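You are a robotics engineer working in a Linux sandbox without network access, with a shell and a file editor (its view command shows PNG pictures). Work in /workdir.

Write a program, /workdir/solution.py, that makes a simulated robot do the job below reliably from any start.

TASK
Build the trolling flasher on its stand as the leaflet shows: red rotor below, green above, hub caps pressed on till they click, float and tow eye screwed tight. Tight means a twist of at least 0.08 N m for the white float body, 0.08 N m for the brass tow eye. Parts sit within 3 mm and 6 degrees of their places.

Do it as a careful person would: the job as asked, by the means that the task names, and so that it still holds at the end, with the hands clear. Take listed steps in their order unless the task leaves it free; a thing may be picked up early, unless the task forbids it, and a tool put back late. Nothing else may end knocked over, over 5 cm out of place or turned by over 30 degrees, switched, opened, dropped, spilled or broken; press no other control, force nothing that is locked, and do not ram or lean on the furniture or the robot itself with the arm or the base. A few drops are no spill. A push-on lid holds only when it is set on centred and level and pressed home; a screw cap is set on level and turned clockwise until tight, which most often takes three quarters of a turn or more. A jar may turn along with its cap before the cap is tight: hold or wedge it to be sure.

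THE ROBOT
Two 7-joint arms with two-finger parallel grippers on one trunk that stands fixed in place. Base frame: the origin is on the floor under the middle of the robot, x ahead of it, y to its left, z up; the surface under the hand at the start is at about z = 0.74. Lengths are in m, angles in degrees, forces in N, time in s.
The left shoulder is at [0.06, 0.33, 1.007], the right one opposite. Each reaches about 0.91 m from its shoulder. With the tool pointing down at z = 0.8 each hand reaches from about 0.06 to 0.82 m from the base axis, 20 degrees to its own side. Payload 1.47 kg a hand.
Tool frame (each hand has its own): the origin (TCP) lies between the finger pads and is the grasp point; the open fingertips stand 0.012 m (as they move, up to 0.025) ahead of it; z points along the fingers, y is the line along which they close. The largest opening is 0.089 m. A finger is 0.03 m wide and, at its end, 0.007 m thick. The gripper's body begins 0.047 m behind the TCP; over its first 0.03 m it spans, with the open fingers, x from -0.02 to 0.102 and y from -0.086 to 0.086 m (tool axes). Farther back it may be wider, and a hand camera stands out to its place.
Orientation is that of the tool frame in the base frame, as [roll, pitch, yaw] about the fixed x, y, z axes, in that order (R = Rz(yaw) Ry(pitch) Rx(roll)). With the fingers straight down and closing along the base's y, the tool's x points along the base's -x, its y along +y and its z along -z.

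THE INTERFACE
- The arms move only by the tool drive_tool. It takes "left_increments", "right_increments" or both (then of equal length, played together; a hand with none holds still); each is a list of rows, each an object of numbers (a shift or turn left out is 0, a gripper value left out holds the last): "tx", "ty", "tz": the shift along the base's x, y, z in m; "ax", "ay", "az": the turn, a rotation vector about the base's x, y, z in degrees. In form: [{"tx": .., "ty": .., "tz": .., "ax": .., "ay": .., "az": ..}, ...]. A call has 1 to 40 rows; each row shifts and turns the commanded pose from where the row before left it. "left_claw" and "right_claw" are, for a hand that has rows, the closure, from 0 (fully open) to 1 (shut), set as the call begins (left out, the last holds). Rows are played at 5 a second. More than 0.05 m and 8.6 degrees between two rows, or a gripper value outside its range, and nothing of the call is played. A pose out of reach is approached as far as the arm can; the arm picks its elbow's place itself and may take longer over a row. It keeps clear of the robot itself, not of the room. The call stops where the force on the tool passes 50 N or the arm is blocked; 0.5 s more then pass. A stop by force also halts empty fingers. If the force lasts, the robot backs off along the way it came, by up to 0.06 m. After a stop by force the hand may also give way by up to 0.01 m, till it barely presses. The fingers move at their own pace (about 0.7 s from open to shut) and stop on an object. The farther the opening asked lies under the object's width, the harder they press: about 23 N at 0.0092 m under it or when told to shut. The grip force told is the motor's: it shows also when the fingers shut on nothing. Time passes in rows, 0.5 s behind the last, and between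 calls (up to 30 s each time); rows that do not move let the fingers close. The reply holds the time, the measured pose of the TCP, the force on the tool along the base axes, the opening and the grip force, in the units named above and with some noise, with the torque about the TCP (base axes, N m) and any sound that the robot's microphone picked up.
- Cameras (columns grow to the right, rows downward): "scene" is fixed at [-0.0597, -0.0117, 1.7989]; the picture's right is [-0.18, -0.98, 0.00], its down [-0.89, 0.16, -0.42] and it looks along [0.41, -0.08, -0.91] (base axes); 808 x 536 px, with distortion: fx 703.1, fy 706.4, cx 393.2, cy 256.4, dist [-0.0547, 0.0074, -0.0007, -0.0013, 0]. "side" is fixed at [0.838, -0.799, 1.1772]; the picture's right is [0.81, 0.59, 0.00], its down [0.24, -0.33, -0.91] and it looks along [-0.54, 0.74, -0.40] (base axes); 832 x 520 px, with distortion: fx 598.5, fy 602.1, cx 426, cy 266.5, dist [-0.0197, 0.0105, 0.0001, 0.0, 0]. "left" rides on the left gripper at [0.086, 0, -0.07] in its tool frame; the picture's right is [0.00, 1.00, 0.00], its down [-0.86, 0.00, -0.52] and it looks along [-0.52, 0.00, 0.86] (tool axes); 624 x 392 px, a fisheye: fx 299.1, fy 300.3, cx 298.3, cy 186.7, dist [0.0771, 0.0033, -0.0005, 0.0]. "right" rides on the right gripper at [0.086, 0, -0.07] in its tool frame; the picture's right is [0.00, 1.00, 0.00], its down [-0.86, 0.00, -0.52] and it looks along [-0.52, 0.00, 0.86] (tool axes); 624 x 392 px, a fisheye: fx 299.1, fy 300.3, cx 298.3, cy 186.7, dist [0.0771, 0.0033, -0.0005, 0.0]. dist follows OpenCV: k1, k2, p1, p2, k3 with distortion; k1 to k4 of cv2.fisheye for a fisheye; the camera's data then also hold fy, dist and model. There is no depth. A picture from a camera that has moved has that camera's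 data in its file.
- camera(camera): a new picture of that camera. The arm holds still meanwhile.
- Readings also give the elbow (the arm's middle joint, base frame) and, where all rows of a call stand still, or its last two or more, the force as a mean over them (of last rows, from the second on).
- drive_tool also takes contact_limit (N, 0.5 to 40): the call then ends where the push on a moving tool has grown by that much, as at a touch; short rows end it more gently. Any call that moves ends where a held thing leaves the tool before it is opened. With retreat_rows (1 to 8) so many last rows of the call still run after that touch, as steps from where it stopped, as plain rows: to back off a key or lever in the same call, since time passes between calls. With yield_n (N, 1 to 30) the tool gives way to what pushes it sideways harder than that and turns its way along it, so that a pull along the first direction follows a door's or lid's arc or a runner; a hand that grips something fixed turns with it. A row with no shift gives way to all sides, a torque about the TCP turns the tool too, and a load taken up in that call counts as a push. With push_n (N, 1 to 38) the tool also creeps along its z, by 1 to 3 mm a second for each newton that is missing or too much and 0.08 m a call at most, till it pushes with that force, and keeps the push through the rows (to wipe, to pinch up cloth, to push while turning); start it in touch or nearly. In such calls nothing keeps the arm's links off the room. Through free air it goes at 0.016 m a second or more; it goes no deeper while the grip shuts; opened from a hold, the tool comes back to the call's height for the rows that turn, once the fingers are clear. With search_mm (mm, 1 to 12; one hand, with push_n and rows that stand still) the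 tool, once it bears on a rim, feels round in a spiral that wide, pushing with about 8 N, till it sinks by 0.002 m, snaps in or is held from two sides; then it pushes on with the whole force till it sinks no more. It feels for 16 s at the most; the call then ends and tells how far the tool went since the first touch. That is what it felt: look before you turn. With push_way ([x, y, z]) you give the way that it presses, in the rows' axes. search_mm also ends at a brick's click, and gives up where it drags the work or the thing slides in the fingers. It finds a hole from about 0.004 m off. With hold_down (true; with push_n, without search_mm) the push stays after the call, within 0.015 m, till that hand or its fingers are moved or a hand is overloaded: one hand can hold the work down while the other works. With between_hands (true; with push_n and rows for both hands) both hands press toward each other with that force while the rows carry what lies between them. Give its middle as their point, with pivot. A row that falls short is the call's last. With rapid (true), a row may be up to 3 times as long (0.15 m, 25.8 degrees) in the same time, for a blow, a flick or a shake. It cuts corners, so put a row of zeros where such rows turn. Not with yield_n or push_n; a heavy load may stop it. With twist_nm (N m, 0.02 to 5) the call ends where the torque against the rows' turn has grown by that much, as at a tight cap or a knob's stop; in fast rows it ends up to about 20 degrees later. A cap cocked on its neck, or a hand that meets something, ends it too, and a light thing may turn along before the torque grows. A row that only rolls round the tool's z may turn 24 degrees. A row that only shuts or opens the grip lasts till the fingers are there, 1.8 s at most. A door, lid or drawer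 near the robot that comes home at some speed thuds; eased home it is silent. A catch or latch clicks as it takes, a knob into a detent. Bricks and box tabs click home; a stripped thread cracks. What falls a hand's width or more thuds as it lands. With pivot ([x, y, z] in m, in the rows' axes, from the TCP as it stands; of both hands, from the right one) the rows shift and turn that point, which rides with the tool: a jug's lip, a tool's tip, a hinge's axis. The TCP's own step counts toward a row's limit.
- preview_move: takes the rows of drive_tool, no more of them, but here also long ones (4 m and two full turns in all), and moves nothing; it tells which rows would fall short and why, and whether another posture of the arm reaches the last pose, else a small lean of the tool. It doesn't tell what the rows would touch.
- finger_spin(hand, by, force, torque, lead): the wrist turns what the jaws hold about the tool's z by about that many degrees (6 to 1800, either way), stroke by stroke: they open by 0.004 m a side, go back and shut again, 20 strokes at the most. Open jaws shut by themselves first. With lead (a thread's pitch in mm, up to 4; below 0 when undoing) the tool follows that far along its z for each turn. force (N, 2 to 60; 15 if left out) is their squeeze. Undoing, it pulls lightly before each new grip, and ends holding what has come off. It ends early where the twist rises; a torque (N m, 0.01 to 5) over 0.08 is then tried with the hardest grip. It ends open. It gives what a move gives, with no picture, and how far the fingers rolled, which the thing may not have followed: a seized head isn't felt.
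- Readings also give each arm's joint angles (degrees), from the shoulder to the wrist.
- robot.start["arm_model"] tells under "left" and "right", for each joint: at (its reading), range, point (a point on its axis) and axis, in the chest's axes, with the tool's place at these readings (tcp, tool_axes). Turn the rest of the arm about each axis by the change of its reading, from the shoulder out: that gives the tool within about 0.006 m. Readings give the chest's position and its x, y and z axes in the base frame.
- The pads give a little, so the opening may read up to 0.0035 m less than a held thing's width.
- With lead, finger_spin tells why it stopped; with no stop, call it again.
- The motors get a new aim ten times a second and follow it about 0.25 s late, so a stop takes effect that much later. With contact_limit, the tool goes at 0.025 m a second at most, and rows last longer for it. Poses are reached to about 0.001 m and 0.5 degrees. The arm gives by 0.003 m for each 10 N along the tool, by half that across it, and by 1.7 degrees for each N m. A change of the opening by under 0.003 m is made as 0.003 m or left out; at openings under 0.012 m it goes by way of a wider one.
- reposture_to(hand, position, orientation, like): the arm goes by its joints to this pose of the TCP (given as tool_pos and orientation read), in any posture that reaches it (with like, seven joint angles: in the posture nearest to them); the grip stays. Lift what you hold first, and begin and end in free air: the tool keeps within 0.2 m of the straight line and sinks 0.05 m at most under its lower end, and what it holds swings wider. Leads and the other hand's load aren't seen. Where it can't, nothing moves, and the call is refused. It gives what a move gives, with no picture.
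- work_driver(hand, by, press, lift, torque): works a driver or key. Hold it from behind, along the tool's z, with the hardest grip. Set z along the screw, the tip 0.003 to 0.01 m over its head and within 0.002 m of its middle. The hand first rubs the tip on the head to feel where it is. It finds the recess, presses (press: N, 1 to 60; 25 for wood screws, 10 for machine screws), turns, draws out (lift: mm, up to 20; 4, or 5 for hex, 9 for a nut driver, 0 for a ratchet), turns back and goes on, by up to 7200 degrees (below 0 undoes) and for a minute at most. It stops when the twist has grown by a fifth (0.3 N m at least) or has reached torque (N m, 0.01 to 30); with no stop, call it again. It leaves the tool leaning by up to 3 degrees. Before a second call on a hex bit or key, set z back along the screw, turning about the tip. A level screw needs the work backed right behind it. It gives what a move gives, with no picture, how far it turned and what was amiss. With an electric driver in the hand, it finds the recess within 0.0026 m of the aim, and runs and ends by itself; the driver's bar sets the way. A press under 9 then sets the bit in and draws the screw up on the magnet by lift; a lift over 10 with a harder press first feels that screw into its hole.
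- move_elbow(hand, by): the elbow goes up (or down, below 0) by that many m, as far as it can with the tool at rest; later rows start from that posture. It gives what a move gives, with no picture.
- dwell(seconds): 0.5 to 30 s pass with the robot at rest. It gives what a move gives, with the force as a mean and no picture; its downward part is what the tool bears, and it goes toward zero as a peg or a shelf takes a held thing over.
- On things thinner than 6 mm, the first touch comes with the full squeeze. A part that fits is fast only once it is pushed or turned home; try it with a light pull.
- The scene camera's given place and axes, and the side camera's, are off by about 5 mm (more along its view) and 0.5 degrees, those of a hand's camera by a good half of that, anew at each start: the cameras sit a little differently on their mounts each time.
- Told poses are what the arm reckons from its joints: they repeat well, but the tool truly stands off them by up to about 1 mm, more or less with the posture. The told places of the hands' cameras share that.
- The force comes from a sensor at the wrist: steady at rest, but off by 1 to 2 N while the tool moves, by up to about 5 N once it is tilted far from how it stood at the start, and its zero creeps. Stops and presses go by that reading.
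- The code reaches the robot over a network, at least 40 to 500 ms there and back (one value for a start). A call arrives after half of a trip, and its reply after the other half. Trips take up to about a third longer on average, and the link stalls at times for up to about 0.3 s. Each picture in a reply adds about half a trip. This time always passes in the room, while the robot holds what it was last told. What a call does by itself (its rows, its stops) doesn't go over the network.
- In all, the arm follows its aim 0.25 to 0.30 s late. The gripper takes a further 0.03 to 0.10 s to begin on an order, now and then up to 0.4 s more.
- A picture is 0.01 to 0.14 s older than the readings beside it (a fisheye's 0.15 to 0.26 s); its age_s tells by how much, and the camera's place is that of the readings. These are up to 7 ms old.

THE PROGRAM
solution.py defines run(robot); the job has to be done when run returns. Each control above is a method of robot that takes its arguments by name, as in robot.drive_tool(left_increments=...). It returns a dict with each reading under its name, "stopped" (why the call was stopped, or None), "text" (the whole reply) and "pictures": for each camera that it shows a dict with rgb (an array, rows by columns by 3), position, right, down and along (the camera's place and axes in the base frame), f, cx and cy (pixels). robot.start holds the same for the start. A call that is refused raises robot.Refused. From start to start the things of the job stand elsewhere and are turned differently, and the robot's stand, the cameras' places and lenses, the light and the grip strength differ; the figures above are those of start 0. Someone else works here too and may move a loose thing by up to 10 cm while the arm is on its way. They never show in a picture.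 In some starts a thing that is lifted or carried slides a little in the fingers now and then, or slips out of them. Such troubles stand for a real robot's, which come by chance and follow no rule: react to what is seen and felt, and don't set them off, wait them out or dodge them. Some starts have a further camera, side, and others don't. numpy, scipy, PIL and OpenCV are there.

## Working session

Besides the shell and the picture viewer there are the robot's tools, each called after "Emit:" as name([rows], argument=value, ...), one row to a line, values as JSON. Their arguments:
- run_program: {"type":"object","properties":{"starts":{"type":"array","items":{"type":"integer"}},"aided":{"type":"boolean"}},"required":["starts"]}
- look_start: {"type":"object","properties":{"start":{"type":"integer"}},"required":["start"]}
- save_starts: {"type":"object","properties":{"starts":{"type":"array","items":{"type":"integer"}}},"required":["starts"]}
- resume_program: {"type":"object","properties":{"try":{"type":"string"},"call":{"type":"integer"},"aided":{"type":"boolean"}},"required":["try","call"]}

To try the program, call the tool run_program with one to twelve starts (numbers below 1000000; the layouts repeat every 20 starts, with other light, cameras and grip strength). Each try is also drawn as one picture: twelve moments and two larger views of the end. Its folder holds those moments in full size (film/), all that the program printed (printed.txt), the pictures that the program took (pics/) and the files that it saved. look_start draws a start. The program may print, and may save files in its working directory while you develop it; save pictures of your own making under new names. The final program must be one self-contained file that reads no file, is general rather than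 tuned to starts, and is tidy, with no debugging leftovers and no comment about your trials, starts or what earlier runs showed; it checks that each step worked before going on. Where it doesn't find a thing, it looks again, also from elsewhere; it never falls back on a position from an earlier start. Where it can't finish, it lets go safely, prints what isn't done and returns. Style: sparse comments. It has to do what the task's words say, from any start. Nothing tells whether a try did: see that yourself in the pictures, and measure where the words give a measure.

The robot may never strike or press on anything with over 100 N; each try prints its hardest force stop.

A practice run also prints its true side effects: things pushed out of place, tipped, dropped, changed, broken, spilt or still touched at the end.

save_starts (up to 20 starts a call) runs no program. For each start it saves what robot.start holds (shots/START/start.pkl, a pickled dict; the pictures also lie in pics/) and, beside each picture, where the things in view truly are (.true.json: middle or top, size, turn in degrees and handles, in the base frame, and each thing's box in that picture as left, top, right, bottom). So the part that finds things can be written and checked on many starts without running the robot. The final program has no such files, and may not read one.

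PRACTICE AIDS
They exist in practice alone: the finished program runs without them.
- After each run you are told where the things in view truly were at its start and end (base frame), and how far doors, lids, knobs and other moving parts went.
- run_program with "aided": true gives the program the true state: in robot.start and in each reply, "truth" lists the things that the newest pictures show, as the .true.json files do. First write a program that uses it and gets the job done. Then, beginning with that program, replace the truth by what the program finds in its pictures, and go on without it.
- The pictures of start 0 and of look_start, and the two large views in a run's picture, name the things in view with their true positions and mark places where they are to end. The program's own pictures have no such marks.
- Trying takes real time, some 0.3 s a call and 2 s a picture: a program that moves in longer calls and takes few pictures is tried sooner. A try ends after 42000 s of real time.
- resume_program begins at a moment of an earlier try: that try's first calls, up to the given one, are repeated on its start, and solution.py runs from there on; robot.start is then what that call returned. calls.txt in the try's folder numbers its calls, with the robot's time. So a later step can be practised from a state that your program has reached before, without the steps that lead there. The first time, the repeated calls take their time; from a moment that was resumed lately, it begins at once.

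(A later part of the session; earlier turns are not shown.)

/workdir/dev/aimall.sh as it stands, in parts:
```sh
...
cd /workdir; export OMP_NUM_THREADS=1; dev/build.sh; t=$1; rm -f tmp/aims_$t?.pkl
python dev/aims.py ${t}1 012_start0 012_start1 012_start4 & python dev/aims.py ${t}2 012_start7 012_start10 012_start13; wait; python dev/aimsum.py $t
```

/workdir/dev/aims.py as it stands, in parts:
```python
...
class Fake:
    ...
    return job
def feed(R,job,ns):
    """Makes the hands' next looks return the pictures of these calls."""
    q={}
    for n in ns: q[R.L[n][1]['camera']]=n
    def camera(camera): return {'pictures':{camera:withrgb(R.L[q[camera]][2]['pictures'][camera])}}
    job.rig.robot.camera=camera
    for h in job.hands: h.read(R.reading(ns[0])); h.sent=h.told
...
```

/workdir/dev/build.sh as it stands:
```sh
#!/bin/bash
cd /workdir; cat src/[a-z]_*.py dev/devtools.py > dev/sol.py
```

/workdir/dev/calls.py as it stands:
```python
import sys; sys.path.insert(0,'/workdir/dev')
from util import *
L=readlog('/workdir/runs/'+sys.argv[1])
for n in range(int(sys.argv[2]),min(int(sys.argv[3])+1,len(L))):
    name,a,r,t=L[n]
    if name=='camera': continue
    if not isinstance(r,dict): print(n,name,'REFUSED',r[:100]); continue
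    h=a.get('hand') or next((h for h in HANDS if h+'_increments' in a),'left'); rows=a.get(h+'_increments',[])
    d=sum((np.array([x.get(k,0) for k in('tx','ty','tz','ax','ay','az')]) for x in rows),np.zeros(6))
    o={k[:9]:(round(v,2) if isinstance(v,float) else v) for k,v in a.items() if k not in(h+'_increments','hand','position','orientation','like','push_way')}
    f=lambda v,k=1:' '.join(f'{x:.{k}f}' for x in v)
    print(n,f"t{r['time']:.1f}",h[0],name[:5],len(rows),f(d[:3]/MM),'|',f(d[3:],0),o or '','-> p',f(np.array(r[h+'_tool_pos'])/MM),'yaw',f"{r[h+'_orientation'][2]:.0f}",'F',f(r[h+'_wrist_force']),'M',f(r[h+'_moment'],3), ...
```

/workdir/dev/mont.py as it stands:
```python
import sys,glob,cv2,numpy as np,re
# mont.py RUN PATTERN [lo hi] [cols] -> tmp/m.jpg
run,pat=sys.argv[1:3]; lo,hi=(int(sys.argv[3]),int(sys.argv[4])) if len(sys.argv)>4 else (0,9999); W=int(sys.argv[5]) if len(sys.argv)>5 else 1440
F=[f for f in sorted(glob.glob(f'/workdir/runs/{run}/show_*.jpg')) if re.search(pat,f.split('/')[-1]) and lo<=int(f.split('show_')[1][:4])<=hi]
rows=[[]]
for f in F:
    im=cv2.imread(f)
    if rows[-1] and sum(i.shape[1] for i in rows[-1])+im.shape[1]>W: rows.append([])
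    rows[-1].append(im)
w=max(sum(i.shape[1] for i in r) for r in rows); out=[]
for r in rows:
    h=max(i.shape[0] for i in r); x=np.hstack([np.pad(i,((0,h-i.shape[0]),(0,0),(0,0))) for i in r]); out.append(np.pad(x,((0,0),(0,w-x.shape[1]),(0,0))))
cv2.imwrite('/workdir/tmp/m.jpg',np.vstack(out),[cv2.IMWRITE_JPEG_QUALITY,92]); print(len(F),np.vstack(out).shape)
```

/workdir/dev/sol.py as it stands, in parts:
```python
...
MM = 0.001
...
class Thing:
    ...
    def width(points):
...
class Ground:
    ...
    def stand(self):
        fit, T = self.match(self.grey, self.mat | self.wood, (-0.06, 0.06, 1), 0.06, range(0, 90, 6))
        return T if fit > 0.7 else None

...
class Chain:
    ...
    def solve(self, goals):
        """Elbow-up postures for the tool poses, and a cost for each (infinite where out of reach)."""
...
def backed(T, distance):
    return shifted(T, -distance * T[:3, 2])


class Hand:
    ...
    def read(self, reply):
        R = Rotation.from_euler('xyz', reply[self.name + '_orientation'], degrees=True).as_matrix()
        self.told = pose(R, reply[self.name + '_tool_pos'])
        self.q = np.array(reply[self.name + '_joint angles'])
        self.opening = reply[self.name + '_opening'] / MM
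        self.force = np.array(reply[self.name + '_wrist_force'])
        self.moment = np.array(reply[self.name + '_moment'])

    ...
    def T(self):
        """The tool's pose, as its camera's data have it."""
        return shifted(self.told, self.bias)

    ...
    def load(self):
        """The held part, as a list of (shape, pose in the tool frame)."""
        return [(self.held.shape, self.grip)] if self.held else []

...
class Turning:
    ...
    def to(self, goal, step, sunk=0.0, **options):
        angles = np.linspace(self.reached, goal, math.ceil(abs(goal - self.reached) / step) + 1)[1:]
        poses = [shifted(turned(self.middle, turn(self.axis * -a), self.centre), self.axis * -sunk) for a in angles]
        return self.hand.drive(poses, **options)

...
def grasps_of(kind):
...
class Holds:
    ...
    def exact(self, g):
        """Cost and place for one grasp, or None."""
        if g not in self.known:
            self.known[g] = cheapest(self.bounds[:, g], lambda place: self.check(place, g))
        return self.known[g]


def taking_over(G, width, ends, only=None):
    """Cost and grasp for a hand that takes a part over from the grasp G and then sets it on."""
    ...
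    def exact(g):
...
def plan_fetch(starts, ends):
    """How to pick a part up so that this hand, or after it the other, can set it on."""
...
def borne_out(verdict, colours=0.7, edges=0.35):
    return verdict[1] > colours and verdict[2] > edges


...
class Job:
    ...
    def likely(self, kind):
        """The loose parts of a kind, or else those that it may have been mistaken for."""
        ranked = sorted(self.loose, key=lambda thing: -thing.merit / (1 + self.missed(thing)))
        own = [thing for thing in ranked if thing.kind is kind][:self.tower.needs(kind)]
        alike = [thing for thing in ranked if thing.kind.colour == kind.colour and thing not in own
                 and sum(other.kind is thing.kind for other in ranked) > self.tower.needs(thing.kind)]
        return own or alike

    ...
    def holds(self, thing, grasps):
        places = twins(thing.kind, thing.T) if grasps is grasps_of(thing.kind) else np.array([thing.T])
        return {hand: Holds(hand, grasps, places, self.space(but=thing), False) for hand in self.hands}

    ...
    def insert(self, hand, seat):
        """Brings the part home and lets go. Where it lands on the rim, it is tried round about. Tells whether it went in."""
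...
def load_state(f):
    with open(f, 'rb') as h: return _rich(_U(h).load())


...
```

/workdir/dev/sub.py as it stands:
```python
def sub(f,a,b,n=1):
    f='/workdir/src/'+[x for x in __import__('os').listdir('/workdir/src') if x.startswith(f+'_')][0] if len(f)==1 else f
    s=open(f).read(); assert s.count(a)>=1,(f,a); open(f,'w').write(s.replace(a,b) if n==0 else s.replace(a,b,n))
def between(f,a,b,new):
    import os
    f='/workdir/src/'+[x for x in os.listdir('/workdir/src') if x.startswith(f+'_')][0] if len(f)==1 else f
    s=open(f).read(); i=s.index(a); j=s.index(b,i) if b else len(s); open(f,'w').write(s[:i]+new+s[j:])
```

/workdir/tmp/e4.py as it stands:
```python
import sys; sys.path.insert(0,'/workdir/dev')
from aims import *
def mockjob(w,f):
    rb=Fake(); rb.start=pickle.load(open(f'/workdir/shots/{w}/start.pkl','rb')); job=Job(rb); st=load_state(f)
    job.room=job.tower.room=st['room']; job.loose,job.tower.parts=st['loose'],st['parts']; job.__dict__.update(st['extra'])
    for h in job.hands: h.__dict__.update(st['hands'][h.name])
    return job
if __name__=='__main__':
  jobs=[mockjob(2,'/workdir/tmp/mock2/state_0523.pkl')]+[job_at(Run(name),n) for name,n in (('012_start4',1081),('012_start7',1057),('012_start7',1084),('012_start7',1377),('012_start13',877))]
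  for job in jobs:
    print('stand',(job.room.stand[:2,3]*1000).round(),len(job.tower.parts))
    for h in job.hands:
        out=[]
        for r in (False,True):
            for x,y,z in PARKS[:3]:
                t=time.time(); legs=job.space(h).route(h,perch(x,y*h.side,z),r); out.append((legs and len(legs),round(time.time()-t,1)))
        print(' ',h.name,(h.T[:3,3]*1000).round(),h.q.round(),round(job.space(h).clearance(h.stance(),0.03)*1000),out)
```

```bash
cd /workdir; export OMP_NUM_THREADS=1; cat > tmp/ed.py <<'E'
import sys; sys.path.insert(0,'/workdir/dev')
from sub import sub,between
sub('l',"borne_out(verdict, 0.5 if kind.sort == 'eye' else 0.72, 0.45)","borne_out(verdict, 0.5, 0.4)")
sub('i',"self.to(span / 2, 6, 0.0015, rest=3, twist_nm=0.06)","self.to(span / 2, 8.4 if span > 90 else 6, 0.0015, rest=3, twist_nm=0.075)")
E
python tmp/ed.py; dev/build.sh; (timeout 500 python dev/mock.py 5 7 > tmp/ma.txt 2>&1 &); timeout 500 python dev/mock.py 14 16 > tmp/mb.txt 2>&1; sleep 20; cat tmp/ma.txt tmp/mb.txt | cut -c1-150
```

```text
[465 t707 c63] SETBACK Setback the green vane had to be moved into the open
[571 t862 c81] SETBACK Setback the eye had to be moved into the open
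[586 t883 c88] SETBACK Setback the eye had to be moved into the open
[601 t905 c96] SETBACK Setback the eye had to be moved into the open
[616 t927 c103] SETBACK Setback the eye had to be moved into the open
[631 t950 c111] SETBACK Setback the eye had to be moved into the open
[646 t975 c119] SETBACK Setback the eye had to be moved into the open
[661 t996 c126] SETBACK Setback the eye had to be moved into the open
[676 t1022 c133] SETBACK Setback the eye had to be moved into the open
[691 t1048 c140] SETBACK Setback the eye had to be moved into the open
[140 t194 c24] SETBACK Setback the red vane had to be moved into the open
[188 t260 c31] SETBACK Setback the red vane had to be moved into the open
[485 t727 c69] SETBACK Setback the green vane had to be moved into the open
[389 t601 c134] SETBACK Lost the right arm was held up
[429 t656 c138] SETBACK Lost the fingers missed the green vane
start 14 The flasher is built.
  sim 985 calls 634 pics 154 twists [np.float64(0.15), np.float64(0.13)] cpu 87
start 16   REACH 385 right
  REACH 386 right
  REACH 387 right
  REACH 388 right
  REACH 425 right
  REACH 426 right
The flasher is built.
  sim 924 calls 584 pics 139 twists [np.float64(0.12), np.float64(0.13)] cpu 71
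```

```bash
cd /workdir; export OMP_NUM_THREADS=1; cat tmp/ma.txt | cut -c1-150 | head -30; grep -A14 "step 17" tmp/mock5/notes.txt | head -40 | cut -c1-170; awk -F'[][ ]' '$2>=375 && $2<=430' tmp/mock16/notes.txt | cut -c1-200
```

```text
[465 t707 c63] SETBACK Setback the green vane had to be moved into the open
[571 t862 c81] SETBACK Setback the eye had to be moved into the open
[586 t883 c88] SETBACK Setback the eye had to be moved into the open
[601 t905 c96] SETBACK Setback the eye had to be moved into the open
[616 t927 c103] SETBACK Setback the eye had to be moved into the open
[631 t950 c111] SETBACK Setback the eye had to be moved into the open
[646 t975 c119] SETBACK Setback the eye had to be moved into the open
[661 t996 c126] SETBACK Setback the eye had to be moved into the open
[676 t1022 c133] SETBACK Setback the eye had to be moved into the open
[691 t1048 c140] SETBACK Setback the eye had to be moved into the open
[553 t836 c76] ======== step 17 eye []
[559 t842 c79] examined eye free 846.82 moved [-0.06 0.02 -0.09] tilt 98.72 98.54 1.0 0.92
[559 t842 c81] no plan
[559 t842 c81] plan 3.16 right width 29.7 q 2.47 lean 14.53 move model
[559 t842 c81] making way for right
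[562 t847 c81] last look [ 0.02 -0.02 0.1 ] 0.21 1.0 0.91
[565 t851 c81] at grasp [ 0.05 -0.33 0.2 ] [0.14 0.09 0.12] gape 4.5
[566 t853 c81] shut 29.83 of 29.7 [-0.09 0.37 -0.2 ] 0
[569 t859 c81] put down [ 0.43 -0.29 0.76] up [-0.26 -0.97 -0. ] drop 1.0 [ 0.01 -0.33 -0.79]
[571 t862 c81] SETBACK Setback the eye had to be moved into the open
[571 t862 c81] ======== step 17 eye []
[575 t867 c84] examined eye free 834.99 moved [-0.2 0.1 -0.52] tilt 90.0 90.02 1.0 0.88
[575 t867 c88] no plan
[575 t867 c88] plan 1.92 right width 29.7 q 1.92 lean 0.1 move model
[577 t870 c88] last look [-0.02 -0.15 -0.12] 0.07 1.0 0.93
[580 t874 c88] at grasp [-0.09 0.22 -0.32] [-0.25 0.08 0.08] gape 4.5
[581 t876 c88] shut 29.82 of 29.7 [ 0.48 -0.19 0.27] 0
[584 t881 c88] put down [ 0.43 -0.29 0.76] up [-0.26 -0.97 -0. ] drop 1.0 [-0.59 0.12 -1.1 ]
[586 t883 c88] SETBACK Setback the eye had to be moved into the open
[586 t883 c88] ======== step 17 eye []
[590 t889 c90] examined eye free 837.49 moved [ 0.16 -0.15 -0.15] tilt 90.0 90.2 1.0 0.92
[590 t889 c95] no plan
[590 t889 c96] plan 1.92 right width 29.7 q 1.92 lean 0.21 move model
[592 t891 c96] last look [0.07 0.09 0.02] 0.17 1.0 0.91
[595 t896 c96] at grasp [-0.12 0.34 -0.07] [0.06 0.17 0.14] gape 4.5
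[596 t897 c96] shut 29.84 of 29.7 [-0.3 -0.39 -0.14] 0
[599 t903 c96] put down [ 0.44 -0.28 0.76] up [-0.26 -0.97 -0. ] drop 1.0 [ 0.2 0.39 -0.73]
[601 t905 c96] SETBACK Setback the eye had to be moved into the open
[601 t905 c96] ======== step 17 eye []
[605 t911 c98] examined eye free 843.4 moved [ 0.01 0.12 -0.48] tilt 90.0 90.1 1.0 0.91
[605 t911 c103] no plan
[605 t911 c103] plan 1.92 right width 29.7 q 1.92 lean 0.19 move model
[607 t913 c103] last look [-0.06 -0.14 -0.16] 0.05 1.0 0.91
[610 t918 c103] at grasp [-0.05 -0.27 0.47] [-0. 0.13 -0.02] gape 4.5
[611 t919 c103] shut 29.83 of 29.7 [-0.19 0.28 -0.12] 0
[614 t924 c103] put down [ 0.44 -0.28 0.76] up [-0.26 -0.97 -0. ] drop 1.0 [-0.09 -0.05 -0.36]
[616 t927 c103] SETBACK Setback the eye had to be moved into the open
[616 t927 c103] ======== step 17 eye []
[620 t932 c106] examined eye free 833.92 moved [-0.05 0.23 -0.84] tilt 90.0 90.01 1.0 0.89
[620 t932 c111] no plan
[378 t585 c133] examined green vane free 1397.31 moved [-0.14 0.13 -0.42] tilt 75.84 75.78 0.99 0.83
[378 t585 c133] plan 6.3 right width 1 q 1.14 lean 44.79 pass model
[378 t585 c133] making way for right
[381 t590 c133] by way of the park right
[382 t592 c134] roundabout right 2
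[384 t597 c134] last look [ 0.28 -0.33 0.32] 0.57 0.97 0.9
[387 t599 c134] at grasp [ -0.24 1.16 -49.85] [ 0.21 -0.1 0.05] gape 4.5
[388 t600 c134] glide off [-16.87 1.03 18.36] [ 0.1 0.17 -0.34]
[389 t601 c134] glide off [-16.87 1.03 18.36] [ 0.16 0. -0.41]
[389 t601 c134] SETBACK Lost the right arm was held up
[389 t601 c134] ======== step 13 green vane []
[394 t608 c135] examined green vane free 1278.85 moved [-0.03 0.03 -0.02] tilt 19.79 19.66 0.99 0.87
[394 t608 c135] plan 1.65 right width 12 q 1.31 lean 0.83 set model
[397 t613 c135] last look [-0. -0. -0.28] 0.23 0.99 0.89
[400 t617 c135] at grasp [ 0.33 -0.32 -0.31] [0.24 0.02 0.22] gape 4.5
[401 t619 c135] shut 12.11 of 12 [-0.25 0.01 -0.05] 0
[402 t620 c135] ======== step 13 green vane ['right']
[406 t628 c136] sight [-0.08 0.05 -0.45] [-0.1 -0. -0.31] apart [ 0.04 -1.07 0.22] 0.97 0.79
[406 t628 c136] grip right [-0.43 0.15 0.05] [0.7 0.31 0.46] judge 0.99 0.69 opening 12.11
[409 t629 c136] before descent [ 0.04 0.02 13.38] entry 10.0 lean 19.66 -0.13
[410 t632 c136] stopped right touch row's line [-0.13 -0.2 0.28] [-0. -0. 0.02]
[410 t632 c136] down [0.04 0.02 0.35] [-0.13 -0.2 0.28]
[412 t634 c136] on tower green vane [-0.07 0.02 0.02] [ 0.59 -0.04 0.06] 0.99 0.67
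[412 t634 c136] ======== step 14 green vane []
[419 t641 c138] examined green vane free 1322.82 moved [-0.04 -0.01 -0.1 ] tilt 75.84 75.77 0.99 0.85
[419 t641 c138] plan 6.27 right width 1 q 1.08 lean 44.84 pass model
[419 t641 c138] making way for right
[421 t644 c138] by way of the park right
[422 t646 c138] roundabout right 2
[424 t651 c138] last look [ 0.32 -0.22 -0. ] 0.41 0.98 0.89
[427 t653 c138] at grasp [ 0.17 0.48 -50.51] [-0.13 0.2 -0.16] gape 3.5
[428 t655 c138] glide off [-35.37 2.69 35.96] [ 0.33 -0.07 0.1 ]
[429 t656 c138] SETBACK Lost the fingers missed the green vane
[429 t656 c138] ======== step 14 green vane []
[430 t657 c139] making way for right
[430 t657 c139] by way of the park right
```

```bash
cd /workdir; export OMP_NUM_THREADS=1; cat tmp/ma.txt | cut -c1-150 | tail -22 | head -40; cat > tmp/e5.py <<'E'
import sys; sys.path[:0]=['/workdir/dev','/workdir/tmp']
from e4 import *
job=mockjob(5,'/workdir/tmp/mock5/state_0586.pkl'); th=job.loose[0]; print(job.room.stand[:3,3],th.core,th.T[:3,:3].T)
ends=job.ends(); g=grasps_of(th.kind); st=job.holds(th,g)
for h in job.hands:
    e=ends[h]; ok=np.flatnonzero(np.isfinite(e.bound)); print(h.name,'ends',[(int(i),round(e.bound[i],1),e.exact(i) and round(e.exact(i)[0],1)) for i in ok])
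    s=st[h]; ok=np.flatnonzero(np.isfinite(s.bound)); print('  starts',len(ok),collections.Counter(g.width[ok].tolist()))
    ok=[i for i in ok if s.exact(i)]; print('  exact',collections.Counter(g.width[ok].tolist()))
    for i in ok[:400:3]: print('    ',g.width[i],round(g.cost[i],1),round(s.exact(i)[0],1),g.T[i][:3,2].round(2),(g.T[i][:3,3]/MM).round(0),taking_over(g.T[i],g.width[i],ends[h.other]))
E
python tmp/e5.py | cut -c1-400 | head -70
```

```text
[465 t707 c63] SETBACK Setback the green vane had to be moved into the open
[571 t862 c81] SETBACK Setback the eye had to be moved into the open
[586 t883 c88] SETBACK Setback the eye had to be moved into the open
[601 t905 c96] SETBACK Setback the eye had to be moved into the open
[616 t927 c103] SETBACK Setback the eye had to be moved into the open
[631 t950 c111] SETBACK Setback the eye had to be moved into the open
[646 t975 c119] SETBACK Setback the eye had to be moved into the open
[661 t996 c126] SETBACK Setback the eye had to be moved into the open
[676 t1022 c133] SETBACK Setback the eye had to be moved into the open
[691 t1048 c140] SETBACK Setback the eye had to be moved into the openTraceback (most recent call last):
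  File "/workdir/tmp/e5.py", line 3, in <module>
    job=mockjob(5,'/workdir/tmp/mock5/state_0586.pkl'); th=job.loose[0]; print(job.room.stand[:3,3],th.core,th.T[:3,:3].T)
        ^^^^^^^
NameError: name 'mockjob' is not defined
```

```bash
cd /workdir; export OMP_NUM_THREADS=1; python - <<'E'
s=open('dev/aims.py').read()
s=s.replace("def feed(R,job,ns):","""def mockjob(w,n):
    rb=Fake(); rb.start=pickle.load(open(f'/workdir/shots/{w}/start.pkl','rb')); job=Job(rb); st=load_state(f'/workdir/tmp/mock{w}/state_{n:04d}.pkl')
    job.room=job.tower.room=st['room']; job.loose,job.tower.parts=st['loose'],st['parts']; job.__dict__.update(st['extra'])
    for h in job.hands: h.__dict__.update(st['hands'][h.name])
    return job
def feed(R,job,ns):""")
open('dev/aims.py','w').write(s)
E
sed -i "s/from e4 import \*/from aims import */; s#mockjob(5,'/workdir/tmp/mock5/state_0586.pkl')#mockjob(5,586)#" tmp/e5.py; python tmp/e5.py | cut -c1-300 | head -70; cat tmp/ma.txt | cut -c1-150 | tail -n +11
```

```text
[ 0.515 -0.003  0.74 ] [ 0.43  -0.271  0.759] [[ 0.933 -0.25  -0.259]
 [-0.25   0.067 -0.966]
 [ 0.259  0.966  0.   ]]
left ends [(12, np.float64(0.0), np.float64(0.0)), (13, np.float64(0.0), np.float64(0.0)), (40, np.float64(0.0), np.float64(0.0)), (41, np.float64(0.0), np.float64(0.0))]
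  starts 368 Counter({29.7: 364, 26.0: 4})
  exact Counter({29.7: 290})
     29.7 3.1 3.5 [0.97 0.26 0.  ] [-24. -16.  15.] None
     29.7 2.7 3.7 [0.97 0.26 0.  ] [-22. -15.  15.] None
     29.7 3.3 3.5 [0.97 0.26 0.  ] [-17. -20.  15.] None
     29.7 2.2 3.9 [0.97 0.26 0.  ] [-15. -17.  15.] None
     29.7 2.2 3.7 [0.97 0.26 0.  ] [-10. -18.  15.] None
     29.7 2.8 2.6 [0.87 0.5  0.  ] [-17. -20.  15.] None
     29.7 2.7 3.2 [0.87 0.5  0.  ] [-19. -18.  15.] None
     29.7 2.5 3.0 [0.87 0.5  0.  ] [-16. -19.  15.] None
     29.7 2.4 2.8 [0.87 0.5  0.  ] [-12. -21.  15.] None
     29.7 2.7 2.6 [0.87 0.5  0.  ] [ -9. -22.  15.] None
     29.7 2.2 3.3 [0.87 0.5  0.  ] [-10. -20.  15.] None
     29.7 2.8 1.9 [0.71 0.71 0.  ] [-11. -24.  15.] None
     29.7 2.6 2.1 [0.71 0.71 0.  ] [-13. -22.  15.] None
     29.7 2.7 1.9 [0.71 0.71 0.  ] [ -7. -24.  15.] None
     29.7 2.4 2.2 [0.71 0.71 0.  ] [-10. -22.  15.] None
     29.7 2.9 1.9 [0.71 0.71 0.  ] [ -4. -25.  15.] None
     29.7 2.4 2.3 [0.71 0.71 0.  ] [ -6. -23.  15.] None
     29.7 2.6 2.5 [0.71 0.71 0.  ] [ -2. -24.  15.] None
     29.7 2.5 1.6 [0.5  0.87 0.  ] [ -4. -25.  15.] None
     29.7 2.3 1.8 [0.5  0.87 0.  ] [ -9. -22.  15.] None
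     29.7 2.3 2.0 [0.5  0.87 0.  ] [-12. -21.  15.] None
     29.7 2.3 2.6 [0.5  0.87 0.  ] [-17. -18.  15.] None
     29.7 3.0 1.6 [0.5  0.87 0.  ] [  2. -26.  15.] None
     29.7 2.2 1.9 [0.5  0.87 0.  ] [ -3. -23.  15.] None
     29.7 2.1 2.2 [0.5  0.87 0.  ] [ -6. -22.  15.] None
     29.7 2.6 2.1 [0.5  0.87 0.  ] [  3. -24.  15.] None
     29.7 2.3 2.4 [0.5  0.87 0.  ] [  1. -23.  15.] None
     29.7 3.2 2.3 [0.26 0.97 0.  ] [  2. -26.  15.] None
     29.7 2.6 2.2 [0.26 0.97 0.  ] [ -1. -25.  15.] None
     29.7 2.5 2.3 [0.26 0.97 0.  ] [ -6. -24.  15.] None
     29.7 2.4 2.2 [0.26 0.97 0.  ] [ -9. -23.  15.] None
     29.7 2.5 2.3 [0.26 0.97 0.  ] [-15. -21.  15.] None
     29.7 2.6 2.2 [0.26 0.97 0.  ] [-18. -21.  15.] None
     29.7 3.0 2.3 [0.26 0.97 0.  ] [  9. -26.  15.] None
     29.7 2.4 2.2 [0.26 0.97 0.  ] [  6. -25.  15.] None
     29.7 2.0 2.3 [0.26 0.97 0.  ] [ -0. -23.  15.] None
     29.7 2.0 2.2 [0.26 0.97 0.  ] [ -3. -23.  15.] None
     29.7 1.9 2.3 [0.26 0.97 0.  ] [ -9. -21.  15.] None
     29.7 2.0 2.2 [0.26 0.97 0.  ] [-12. -20.  15.] None
     29.7 2.3 2.3 [0.26 0.97 0.  ] [-17. -19.  15.] None
     29.7 2.7 2.2 [0.26 0.97 0.  ] [-20. -18.  15.] None
     29.7 2.3 2.5 [0.26 0.97 0.  ] [  6. -23.  15.] None
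     29.7 2.0 2.5 [0.26 0.97 0.  ] [  3. -22.  15.] None
     29.7 1.9 2.5 [0.26 0.97 0.  ] [ -2. -21.  15.] None
     29.7 1.8 2.5 [0.26 0.97 0.  ] [ -5. -20.  15.] None
     29.7 1.9 2.5 [0.26 0.97 0.  ] [-11. -18.  15.] None
     29.7 2.0 2.5 [0.26 0.97 0.  ] [-14. -17.  15.] None
     29.7 2.5 2.5 [0.26 0.97 0.  ] [-20. -16.  15.] None
     29.7 2.9 2.5 [0.26 0.97 0.  ] [-23. -15.  15.] None
     29.7 3.0 3.5 [-0.97 -0.26  0.  ] [21. 18. 15.] None
     29.7 2.5 4.1 [-0.97 -0.26  0.  ] [20. 15. 15.] None
     29.7 2.5 3.5 [-0.97 -0.26  0.  ] [15. 19. 15.] None
     29.7 2.1 4.3 [-0.97 -0.26  0.  ] [13. 16. 15.] None
     29.7 3.3 2.6 [-0.87 -0.5   0.  ] [16. 23. 15.] None
     29.7 2.7 3.2 [-0.87 -0.5   0.  ] [19. 18. 15.] None
     29.7 2.6 2.6 [-0.87 -0.5   0.  ] [14. 22. 15.] None
     29.7 2.4 2.8 [-0.87 -0.5   0.  ] [12. 21. 15.] None
     29.7 2.2 3.5 [-0.87 -0.5   0.  ] [14. 18. 15.] None
     29.7 2.2 3.3 [-0.87 -0.5   0.  ] [10. 20. 15.] None
     29.7 2.5 3.1 [-0.87 -0.5   0.  ] [ 7. 21. 15.] None
     29.7 2.6 2.1 [-0.71 -0.71  0.  ] [13. 22. 15.] None
     29.7 2.6 2.6 [-0.71 -0.71  0.  ] [15. 20. 15.] None
     29.7 2.4 2.2 [-0.71 -0.71  0.  ] [10. 22. 15.] None
     29.7 2.3 2.8 [-0.71 -0.71  0.  ] [12. 20. 15.] None
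```

```bash
cd /workdir; export OMP_NUM_THREADS=1; for w in $(seq 0 19); do echo -n "$w: "; grep -A3 "examined eye" tmp/mock$w/notes.txt | grep "examined\|plan" | head -6 | sed 's/.*examined eye \([a-z]*\).*tilt \S* \(\S*\).*/\1 \2/; s/.*\] plan/plan/; s/.*no plan/NO/' | tr '\n' '|' | cut -c1-230; echo; done; grep -h -A6 "examined eye" runs/012*/notes.txt | grep "examined\|plan\|shut" | sed 's/.*examined eye \([a-z]*\).*tilt \S* \(\S*\).*/\n\1 \2/; s/.*\] plan/plan/; s/.*no plan/NO/; s/.*\] shut/shut/' | tr '\n' '|' | sed 's/||/\n/g' | cut -c1-160; python dev/mont.py 013_start5 "eye|last_look" 665 735;  python dev/calls.py 013_start5 675 680
```

```text
0: flat 102.77|plan 6.69 right width 26.0 q 2.4 lean 12.77 pass model|

1: free 81.71|NO|plan 3.55 right width 29.7 q 2.93 lean 9.22 move model|free 90.16|plan 5.13 right width 14.0 q 2.35 lean 15.01 pass model|

2: flat 102.78|plan 4.87 right width 14.0 q 2.37 lean 12.78 pass model|

3: flat 102.69|NO|plan 2.61 right width 26.0 q 2.54 lean 2.31 move model|flat 102.94|plan 4.84 right width 14.0 q 2.37 lean 12.94 pass model|

4: flat 102.75|plan 5.31 right width 14.0 q 2.39 lean 2.25 pass model|

5: free 98.54|NO|plan 3.16 right width 29.7 q 2.47 lean 14.53 move model|free 90.02|NO|plan 1.92 right width 29.7 q 1.92 lean 0.1 move model|

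6: free 98.68|plan 6.02 left width 14.0 q 2.37 lean 10.8 pass model|

7: flat 102.8|plan 4.92 right width 14.0 q 2.39 lean 2.2 pass model|

8: free 113.83|plan 4.43 right width 14.0 q 1.83 lean 10.52 pass model|

9: free 92.38|plan 5.57 right width 14.0 q 2.35 lean 30.28 pass model|

10: flat 0.1|plan 0.66 right width 4.0 q 0.4 lean 0.1 set model|

11: free 83.76|NO|plan 3.4 right width 29.7 q 2.93 lean 8.56 move model|free 89.99|plan 6.48 left width 14.0 q 2.35 lean 15.08 pass model|

12: flat 102.76|plan 6.12 right width 26.0 q 2.23 lean 2.24 pass model|

13: flat 102.67|NO|plan 3.82 left width 26.04 q 1.44 lean 0.0 move rough|free 100.19|plan 6.6 left width 14.0 q 2.73 lean 40.19 pass model|

14: flat 102.56|plan 5.3 right width 26.0 q 2.52 lean 2.45 pass model|

15: flat 102.76|plan 4.84 right width 14.0 q 2.37 lean 12.76 pass model|

16: flat 0.06|plan 0.4 right width 4.0 q 0.4 lean 0.06 set model|

17: free 67.28|NO|plan 3.66 right width 26.0 q 2.29 lean 25.32 move model|flat 102.81|plan 4.97 right width 14.0 q 2.45 lean 2.19 pass model|

18: free 81.47|NO|plan 3.88 right width 29.7 q 2.93 lean 13.69 move model|free 89.72|plan 6.53 left width 14.0 q 2.35 lean 15.03 pass model|

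19: flat 102.54|plan 4.86 right width 14.0 q 2.37 lean 12.54 pass model|

|flat 102.75|plan 6.44 right width 26.0 q 2.4 lean 12.75 pass model|shut 26.0 of 26.0 [-1.4 0.3 0.3] 23.4
free 78.58|NO|plan 3.29 right width 29.7 q 2.51 lean 14.9 move model|shut 31.2 of 29.7 [-0.5 -0.4 0.2] 28.1
flat 102.67|plan 4.92 right width 14.0 q 2.39 lean 2.33 pass model|shut 13.9 of 14.0 [ 0.5 -0.4 -0.7] 27.5
flat 0.12|plan 0.67 right width 4.0 q 0.4 lean 0.12 set model|shut 4.0 of 4.0 [-0.9 0.1 1.2] 25.7
flat 0.12|plan 0.59 right width 4.0 q 0.4 lean 0.12 set model|shut 4.0 of 4.0 [-0.6 0.3 0.8] 25.7
flat 0.05|plan 0.58 right width 4.0 q 0.4 lean 0.05 set model|shut 4.0 of 4.0 [-0.3 0.4 0.8] 25.7
flat 0.04|plan 0.62 right width 4.0 q 0.4 lean 0.04 set model|shut 4.0 of 4.0 [0.1 0.3 1.5] 25.7
flat 102.7|NO|plan 4.02 left width 32.56 q 1.69 lean 0.0 move rough|shut 8.3 of 32.56 [-1.1 -0.4 7. ] 21.8
free 107.0
flat 102.76|plan 4.85 left width 14.0 q 2.37 lean 12.76 pass model|shut 14.1 of 14.0 [-0.1 0. -0.4] 21.6
flat 0.08|plan 0.6 right width 4.0 q 0.4 lean 0.08 set model|shut 4.0 of 4.0 [-1.3 0. -0.5] 19.7
flat 102.7|plan 5.31 right width 14.0 q 2.39 lean 2.3 pass model|shut 13.9 of 14.0 [-0.5 -0.1 -0.4] 28.1
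flat 0.03|plan 0.4 left width 4.0 q 0.4 lean 0.03 set model|shut 4.1 of 4.0 [-0.1 0.1 1.1] 26.0
flat 102.74|plan 5.56 left width 14.0 q 2.45 lean 2.26 pass model|shut 13.9 of 14.0 [0.2 0.4 1.1] 28.3
flat 102.73|plan 5.3 right width 26.0 q 2.52 lean 2.27 pass model|shut 26.1 of 26.0 [-0.5 0.8 0.6] 27.8
flat 0.09|plan 0.59 left width 4.0 q 0.4 lean 0.09 set model|shut 3.9 of 4.0 [ 0. -0.2 -0.1] 25.8|
6 (900, 900, 3)
676 t1144.6 l drive 2 -0.6 -0.7 0.1 | 0 -0 -0 {'left_claw': 0.61} -> p 417.6 -129.8 831.3 yaw -143 F 1.0 -0.2 0.2 M 0.040 0.130 -0.010 o 35.5 
677 t1147.3 l drive 10 -8.8 -6.6 -48.3 | 0 0 0 {'contact_l': 5} -> p 408.5 -137.2 783.1 yaw -143 F 0.9 -0.3 0.4 M 0.040 0.120 -0.020 o 35.5 
678 t1148.6 l drive 1 0.0 0.0 0.0 | 0 0 0 {'left_claw': 1.0} -> p 412.0 -140.9 794.5 yaw -143 F 1.5 -1.2 14.2 M 0.020 0.060 -0.030 o 4.1 
679 t1150.5 l drive 1 0.0 0.0 0.0 | 0 0 0 {'left_claw': 0.61} -> p 411.9 -140.7 794.5 yaw -143 F 0.9 -0.1 0.1 M 0.020 0.120 -0.020 o 34.8 
680 t1151.8 l drive 2 8.8 6.6 48.3 | 0 0 0  -> p 417.3 -129.7 831.8 yaw -143 F 1.1 -0.5 0.0 M 0.060 0.150 -0.030 o 34.8 
```

View /workdir/tmp/m.jpg

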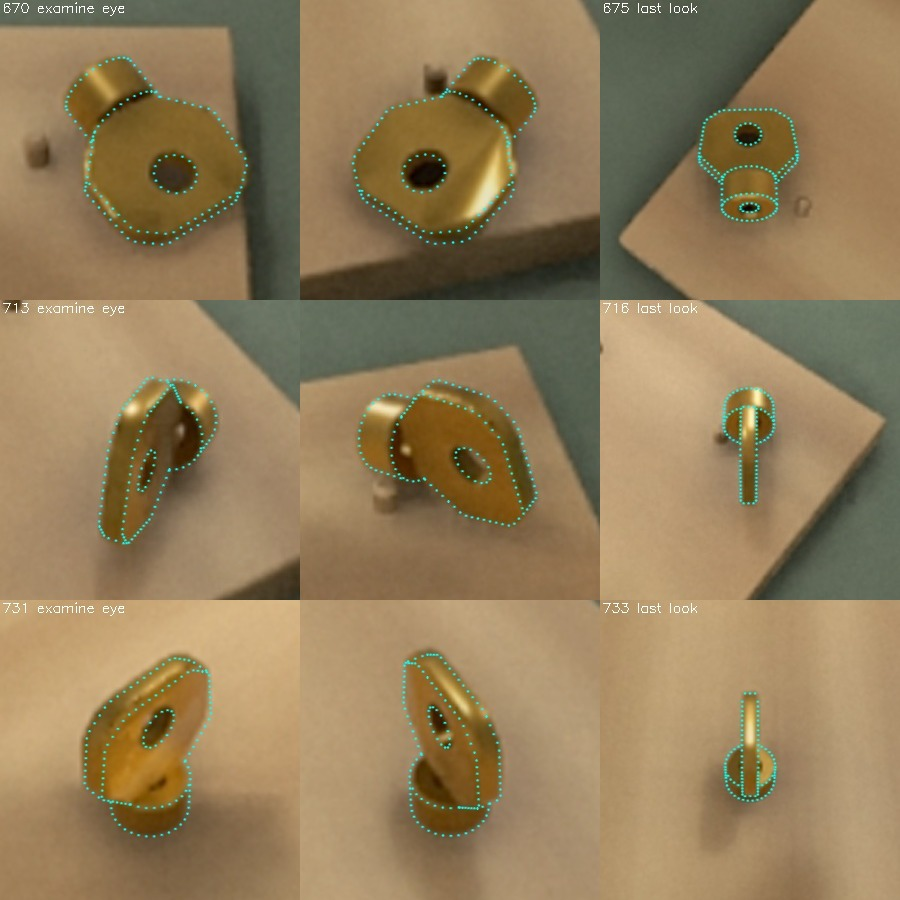

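```bash
cd /workdir; export OMP_NUM_THREADS=1; cat tmp/ma.txt | cut -c1-150 | tail -n +11; ps aux | grep mock.py | head -3; cat > tmp/e5.py <<'E'
import sys; sys.path[:0]=['/workdir/dev','/workdir/tmp']
from aims import *
job=mockjob(16,int(sys.argv[1])); kind=job.tower.wanted; ends=job.ends()
th=job.likely(kind)[0]; print(job.room.stand[:3,3],th.core)
st=job.holds(th,grasps_of(kind)); p=plan_fetch(st,ends); h=p.hand; goal=p.place@p.grasps.T[p.g]; print(p.cost,h.name,goal[:3,3],goal[:3,2],h.chain.range.T)
for b in (0,0.012,0.025,0.04,0.05): print(b,h.chain.solve(backed(goal,b)[None]))
print(st[h].q[0,p.grasps.family[p.g]])
E
ls tmp/mock16 | grep "state_0[34]" | tr '\n' ' '; python tmp/e5.py 412
```

```text
[169 t246 c161] SETBACK Setback the red vane had to be moved into the open
[175 t258 c163] SETBACK Lost the red vane is not where it was
[191 t286 c167] SETBACK Setback the red vane had to be moved into the open
start 5 Not done: eye (the eye had to be moved into the open)
  sim 1052 calls 692 pics 164 twists [np.float64(0.15)] cpu 139
start 7   HIT 162 left rows -1.5
  HIT 166 left rows -779.7
  HIT 167 left rows -779.7
  HIT 168 left rows -772.0
  HIT 168 left rows -764.1
The flasher is built.
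  sim 935 calls 594 pics 145 twists [np.float64(0.17), np.float64(0.13)] cpu 79
agent     2300  0.0  0.0   4320  2652 ?        S    04:54   0:00 grep mock.py
state_0300.pkl state_0312.pkl state_0324.pkl state_0337.pkl state_0346.pkl state_0363.pkl state_0373.pkl state_0389.pkl state_0402.pkl state_0412.pkl state_0429.pkl state_0442.pkl state_0454.pkl state_0468.pkl state_0480.pkl state_0498.pkl [ 0.544 -0.014  0.74 ] [ 0.494 -0.301  0.758]
6.263540707276427 right [ 0.467 -0.266  0.782] [ 0.703 -0.048 -0.709] [[-175. -116. -175.   -3. -175.  -95. -175.]
 [ 175.  118.  175.  181.  175.  178.  175.]]
0 (array([[ 23.314,  23.959,  -1.087, 164.447,  22.751, -52.286, -94.207]]), array([0.276]))
0.012 (array([[ 24.524,  21.088,  -1.067, 166.477,  24.136, -51.464, -94.504]]), array([0.402]))
0.025 (array([[ 25.993,  17.791,  -1.022, 168.614,  25.936, -50.362, -95.007]]), array([0.565]))
0.04 (array([[ 27.934,  13.718,  -0.923, 170.98 ,  28.533, -48.794, -95.911]]), array([0.785]))
0.05 (array([[-81.352, -73.41 ,  89.504, 168.285, -47.583, -61.021,  -3.288]]), array([0.796]))
[ 27.427  22.608  -1.206 164.967  26.562 -51.264 -93.991]
```

```bash
cd /workdir && ls && ls src dev && wc -l src/*.py && cat dev/mk.sh && cat dev/build.sh && cat dev/logwrap.py
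```

```text
dev
old
pics
runs
shots
solution.py
src
start0
tmp
dev:
aimall.sh
aims.py
aimsum.py
base.py
build.sh
calls.py
devtools.py
dims.py
e1.py
e2.py
e3.py
e4.py
e5.py
e6.py
logwrap.py
mk.sh
mock.py
mont.py
nt.sh
qs.py
rel.py
slides.py
sol.py
stats.py
sub.py
util.py

src:
a_geom.py
b_shape.py
c_parts.py
d_view.py
e_fit.py
f_find.py
g_room.py
h_arm.py
i_hand.py
j_plan.py
k_tower.py
l_job.py
   108 src/a_geom.py
    93 src/b_shape.py
    91 src/c_parts.py
   208 src/d_view.py
    65 src/e_fit.py
   247 src/f_find.py
   137 src/g_room.py
   103 src/h_arm.py
   386 src/i_hand.py
   344 src/j_plan.py
   101 src/k_tower.py
   693 src/l_job.py
  2576 total
#!/bin/bash
cd /workdir; dev/build.sh; cat dev/sol.py "$@" dev/logwrap.py > solution.py; python -m pyflakes solution.py 2>/dev/null | head; python -c "import solution"
#!/bin/bash
cd /workdir; cat src/[a-z]_*.py dev/devtools.py > dev/sol.py


# ---- development only


_CAP = 1600


class _Logged:
    def __init__(self, robot):
        self.robot, self.Refused, self.start = robot, robot.Refused, robot.start
        self.file = open('log.pkl', 'wb')
        self.n = 0
        self.keep('start', {}, robot.start)

    def keep(self, name, args, reply):
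        if isinstance(reply, dict):
            reply = dict(reply)
            if 'pictures' in reply:
                reply['pictures'] = {k: {a: b for a, b in v.items() if a != 'rgb'} for k, v in reply['pictures'].items()}
        _pickle.dump((name, args, reply, _time.process_time()), self.file)
        self.file.flush()

    def __getattr__(self, name):
        def call(**args):
            try:
                reply = getattr(self.robot, name)(**args)
            except self.robot.Refused as e:
                self.keep(name, args, str(e))
                self.n += 1
                raise
            self.keep(name, args, reply)
            self.n += 1
            if isinstance(reply, dict) and 'time' in reply:
                _state['time'] = reply['time']
            _state['n'] = self.n
            if _state['time'] > _CAP:
                raise TimeoutError('development time cap')
            return reply
        return call


_run = run


def run(robot):
    _state['file'] = 'notes.txt'
    try:
        _run(_Logged(robot))
    except Exception:
        note(_tb.format_exc())
        print(_tb.format_exc()[-700:])
    import resource
    print('cpu', round(_time.process_time()), 'calls', _state['n'], 'MB', resource.getrusage(0).ru_maxrss // 1024)
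```

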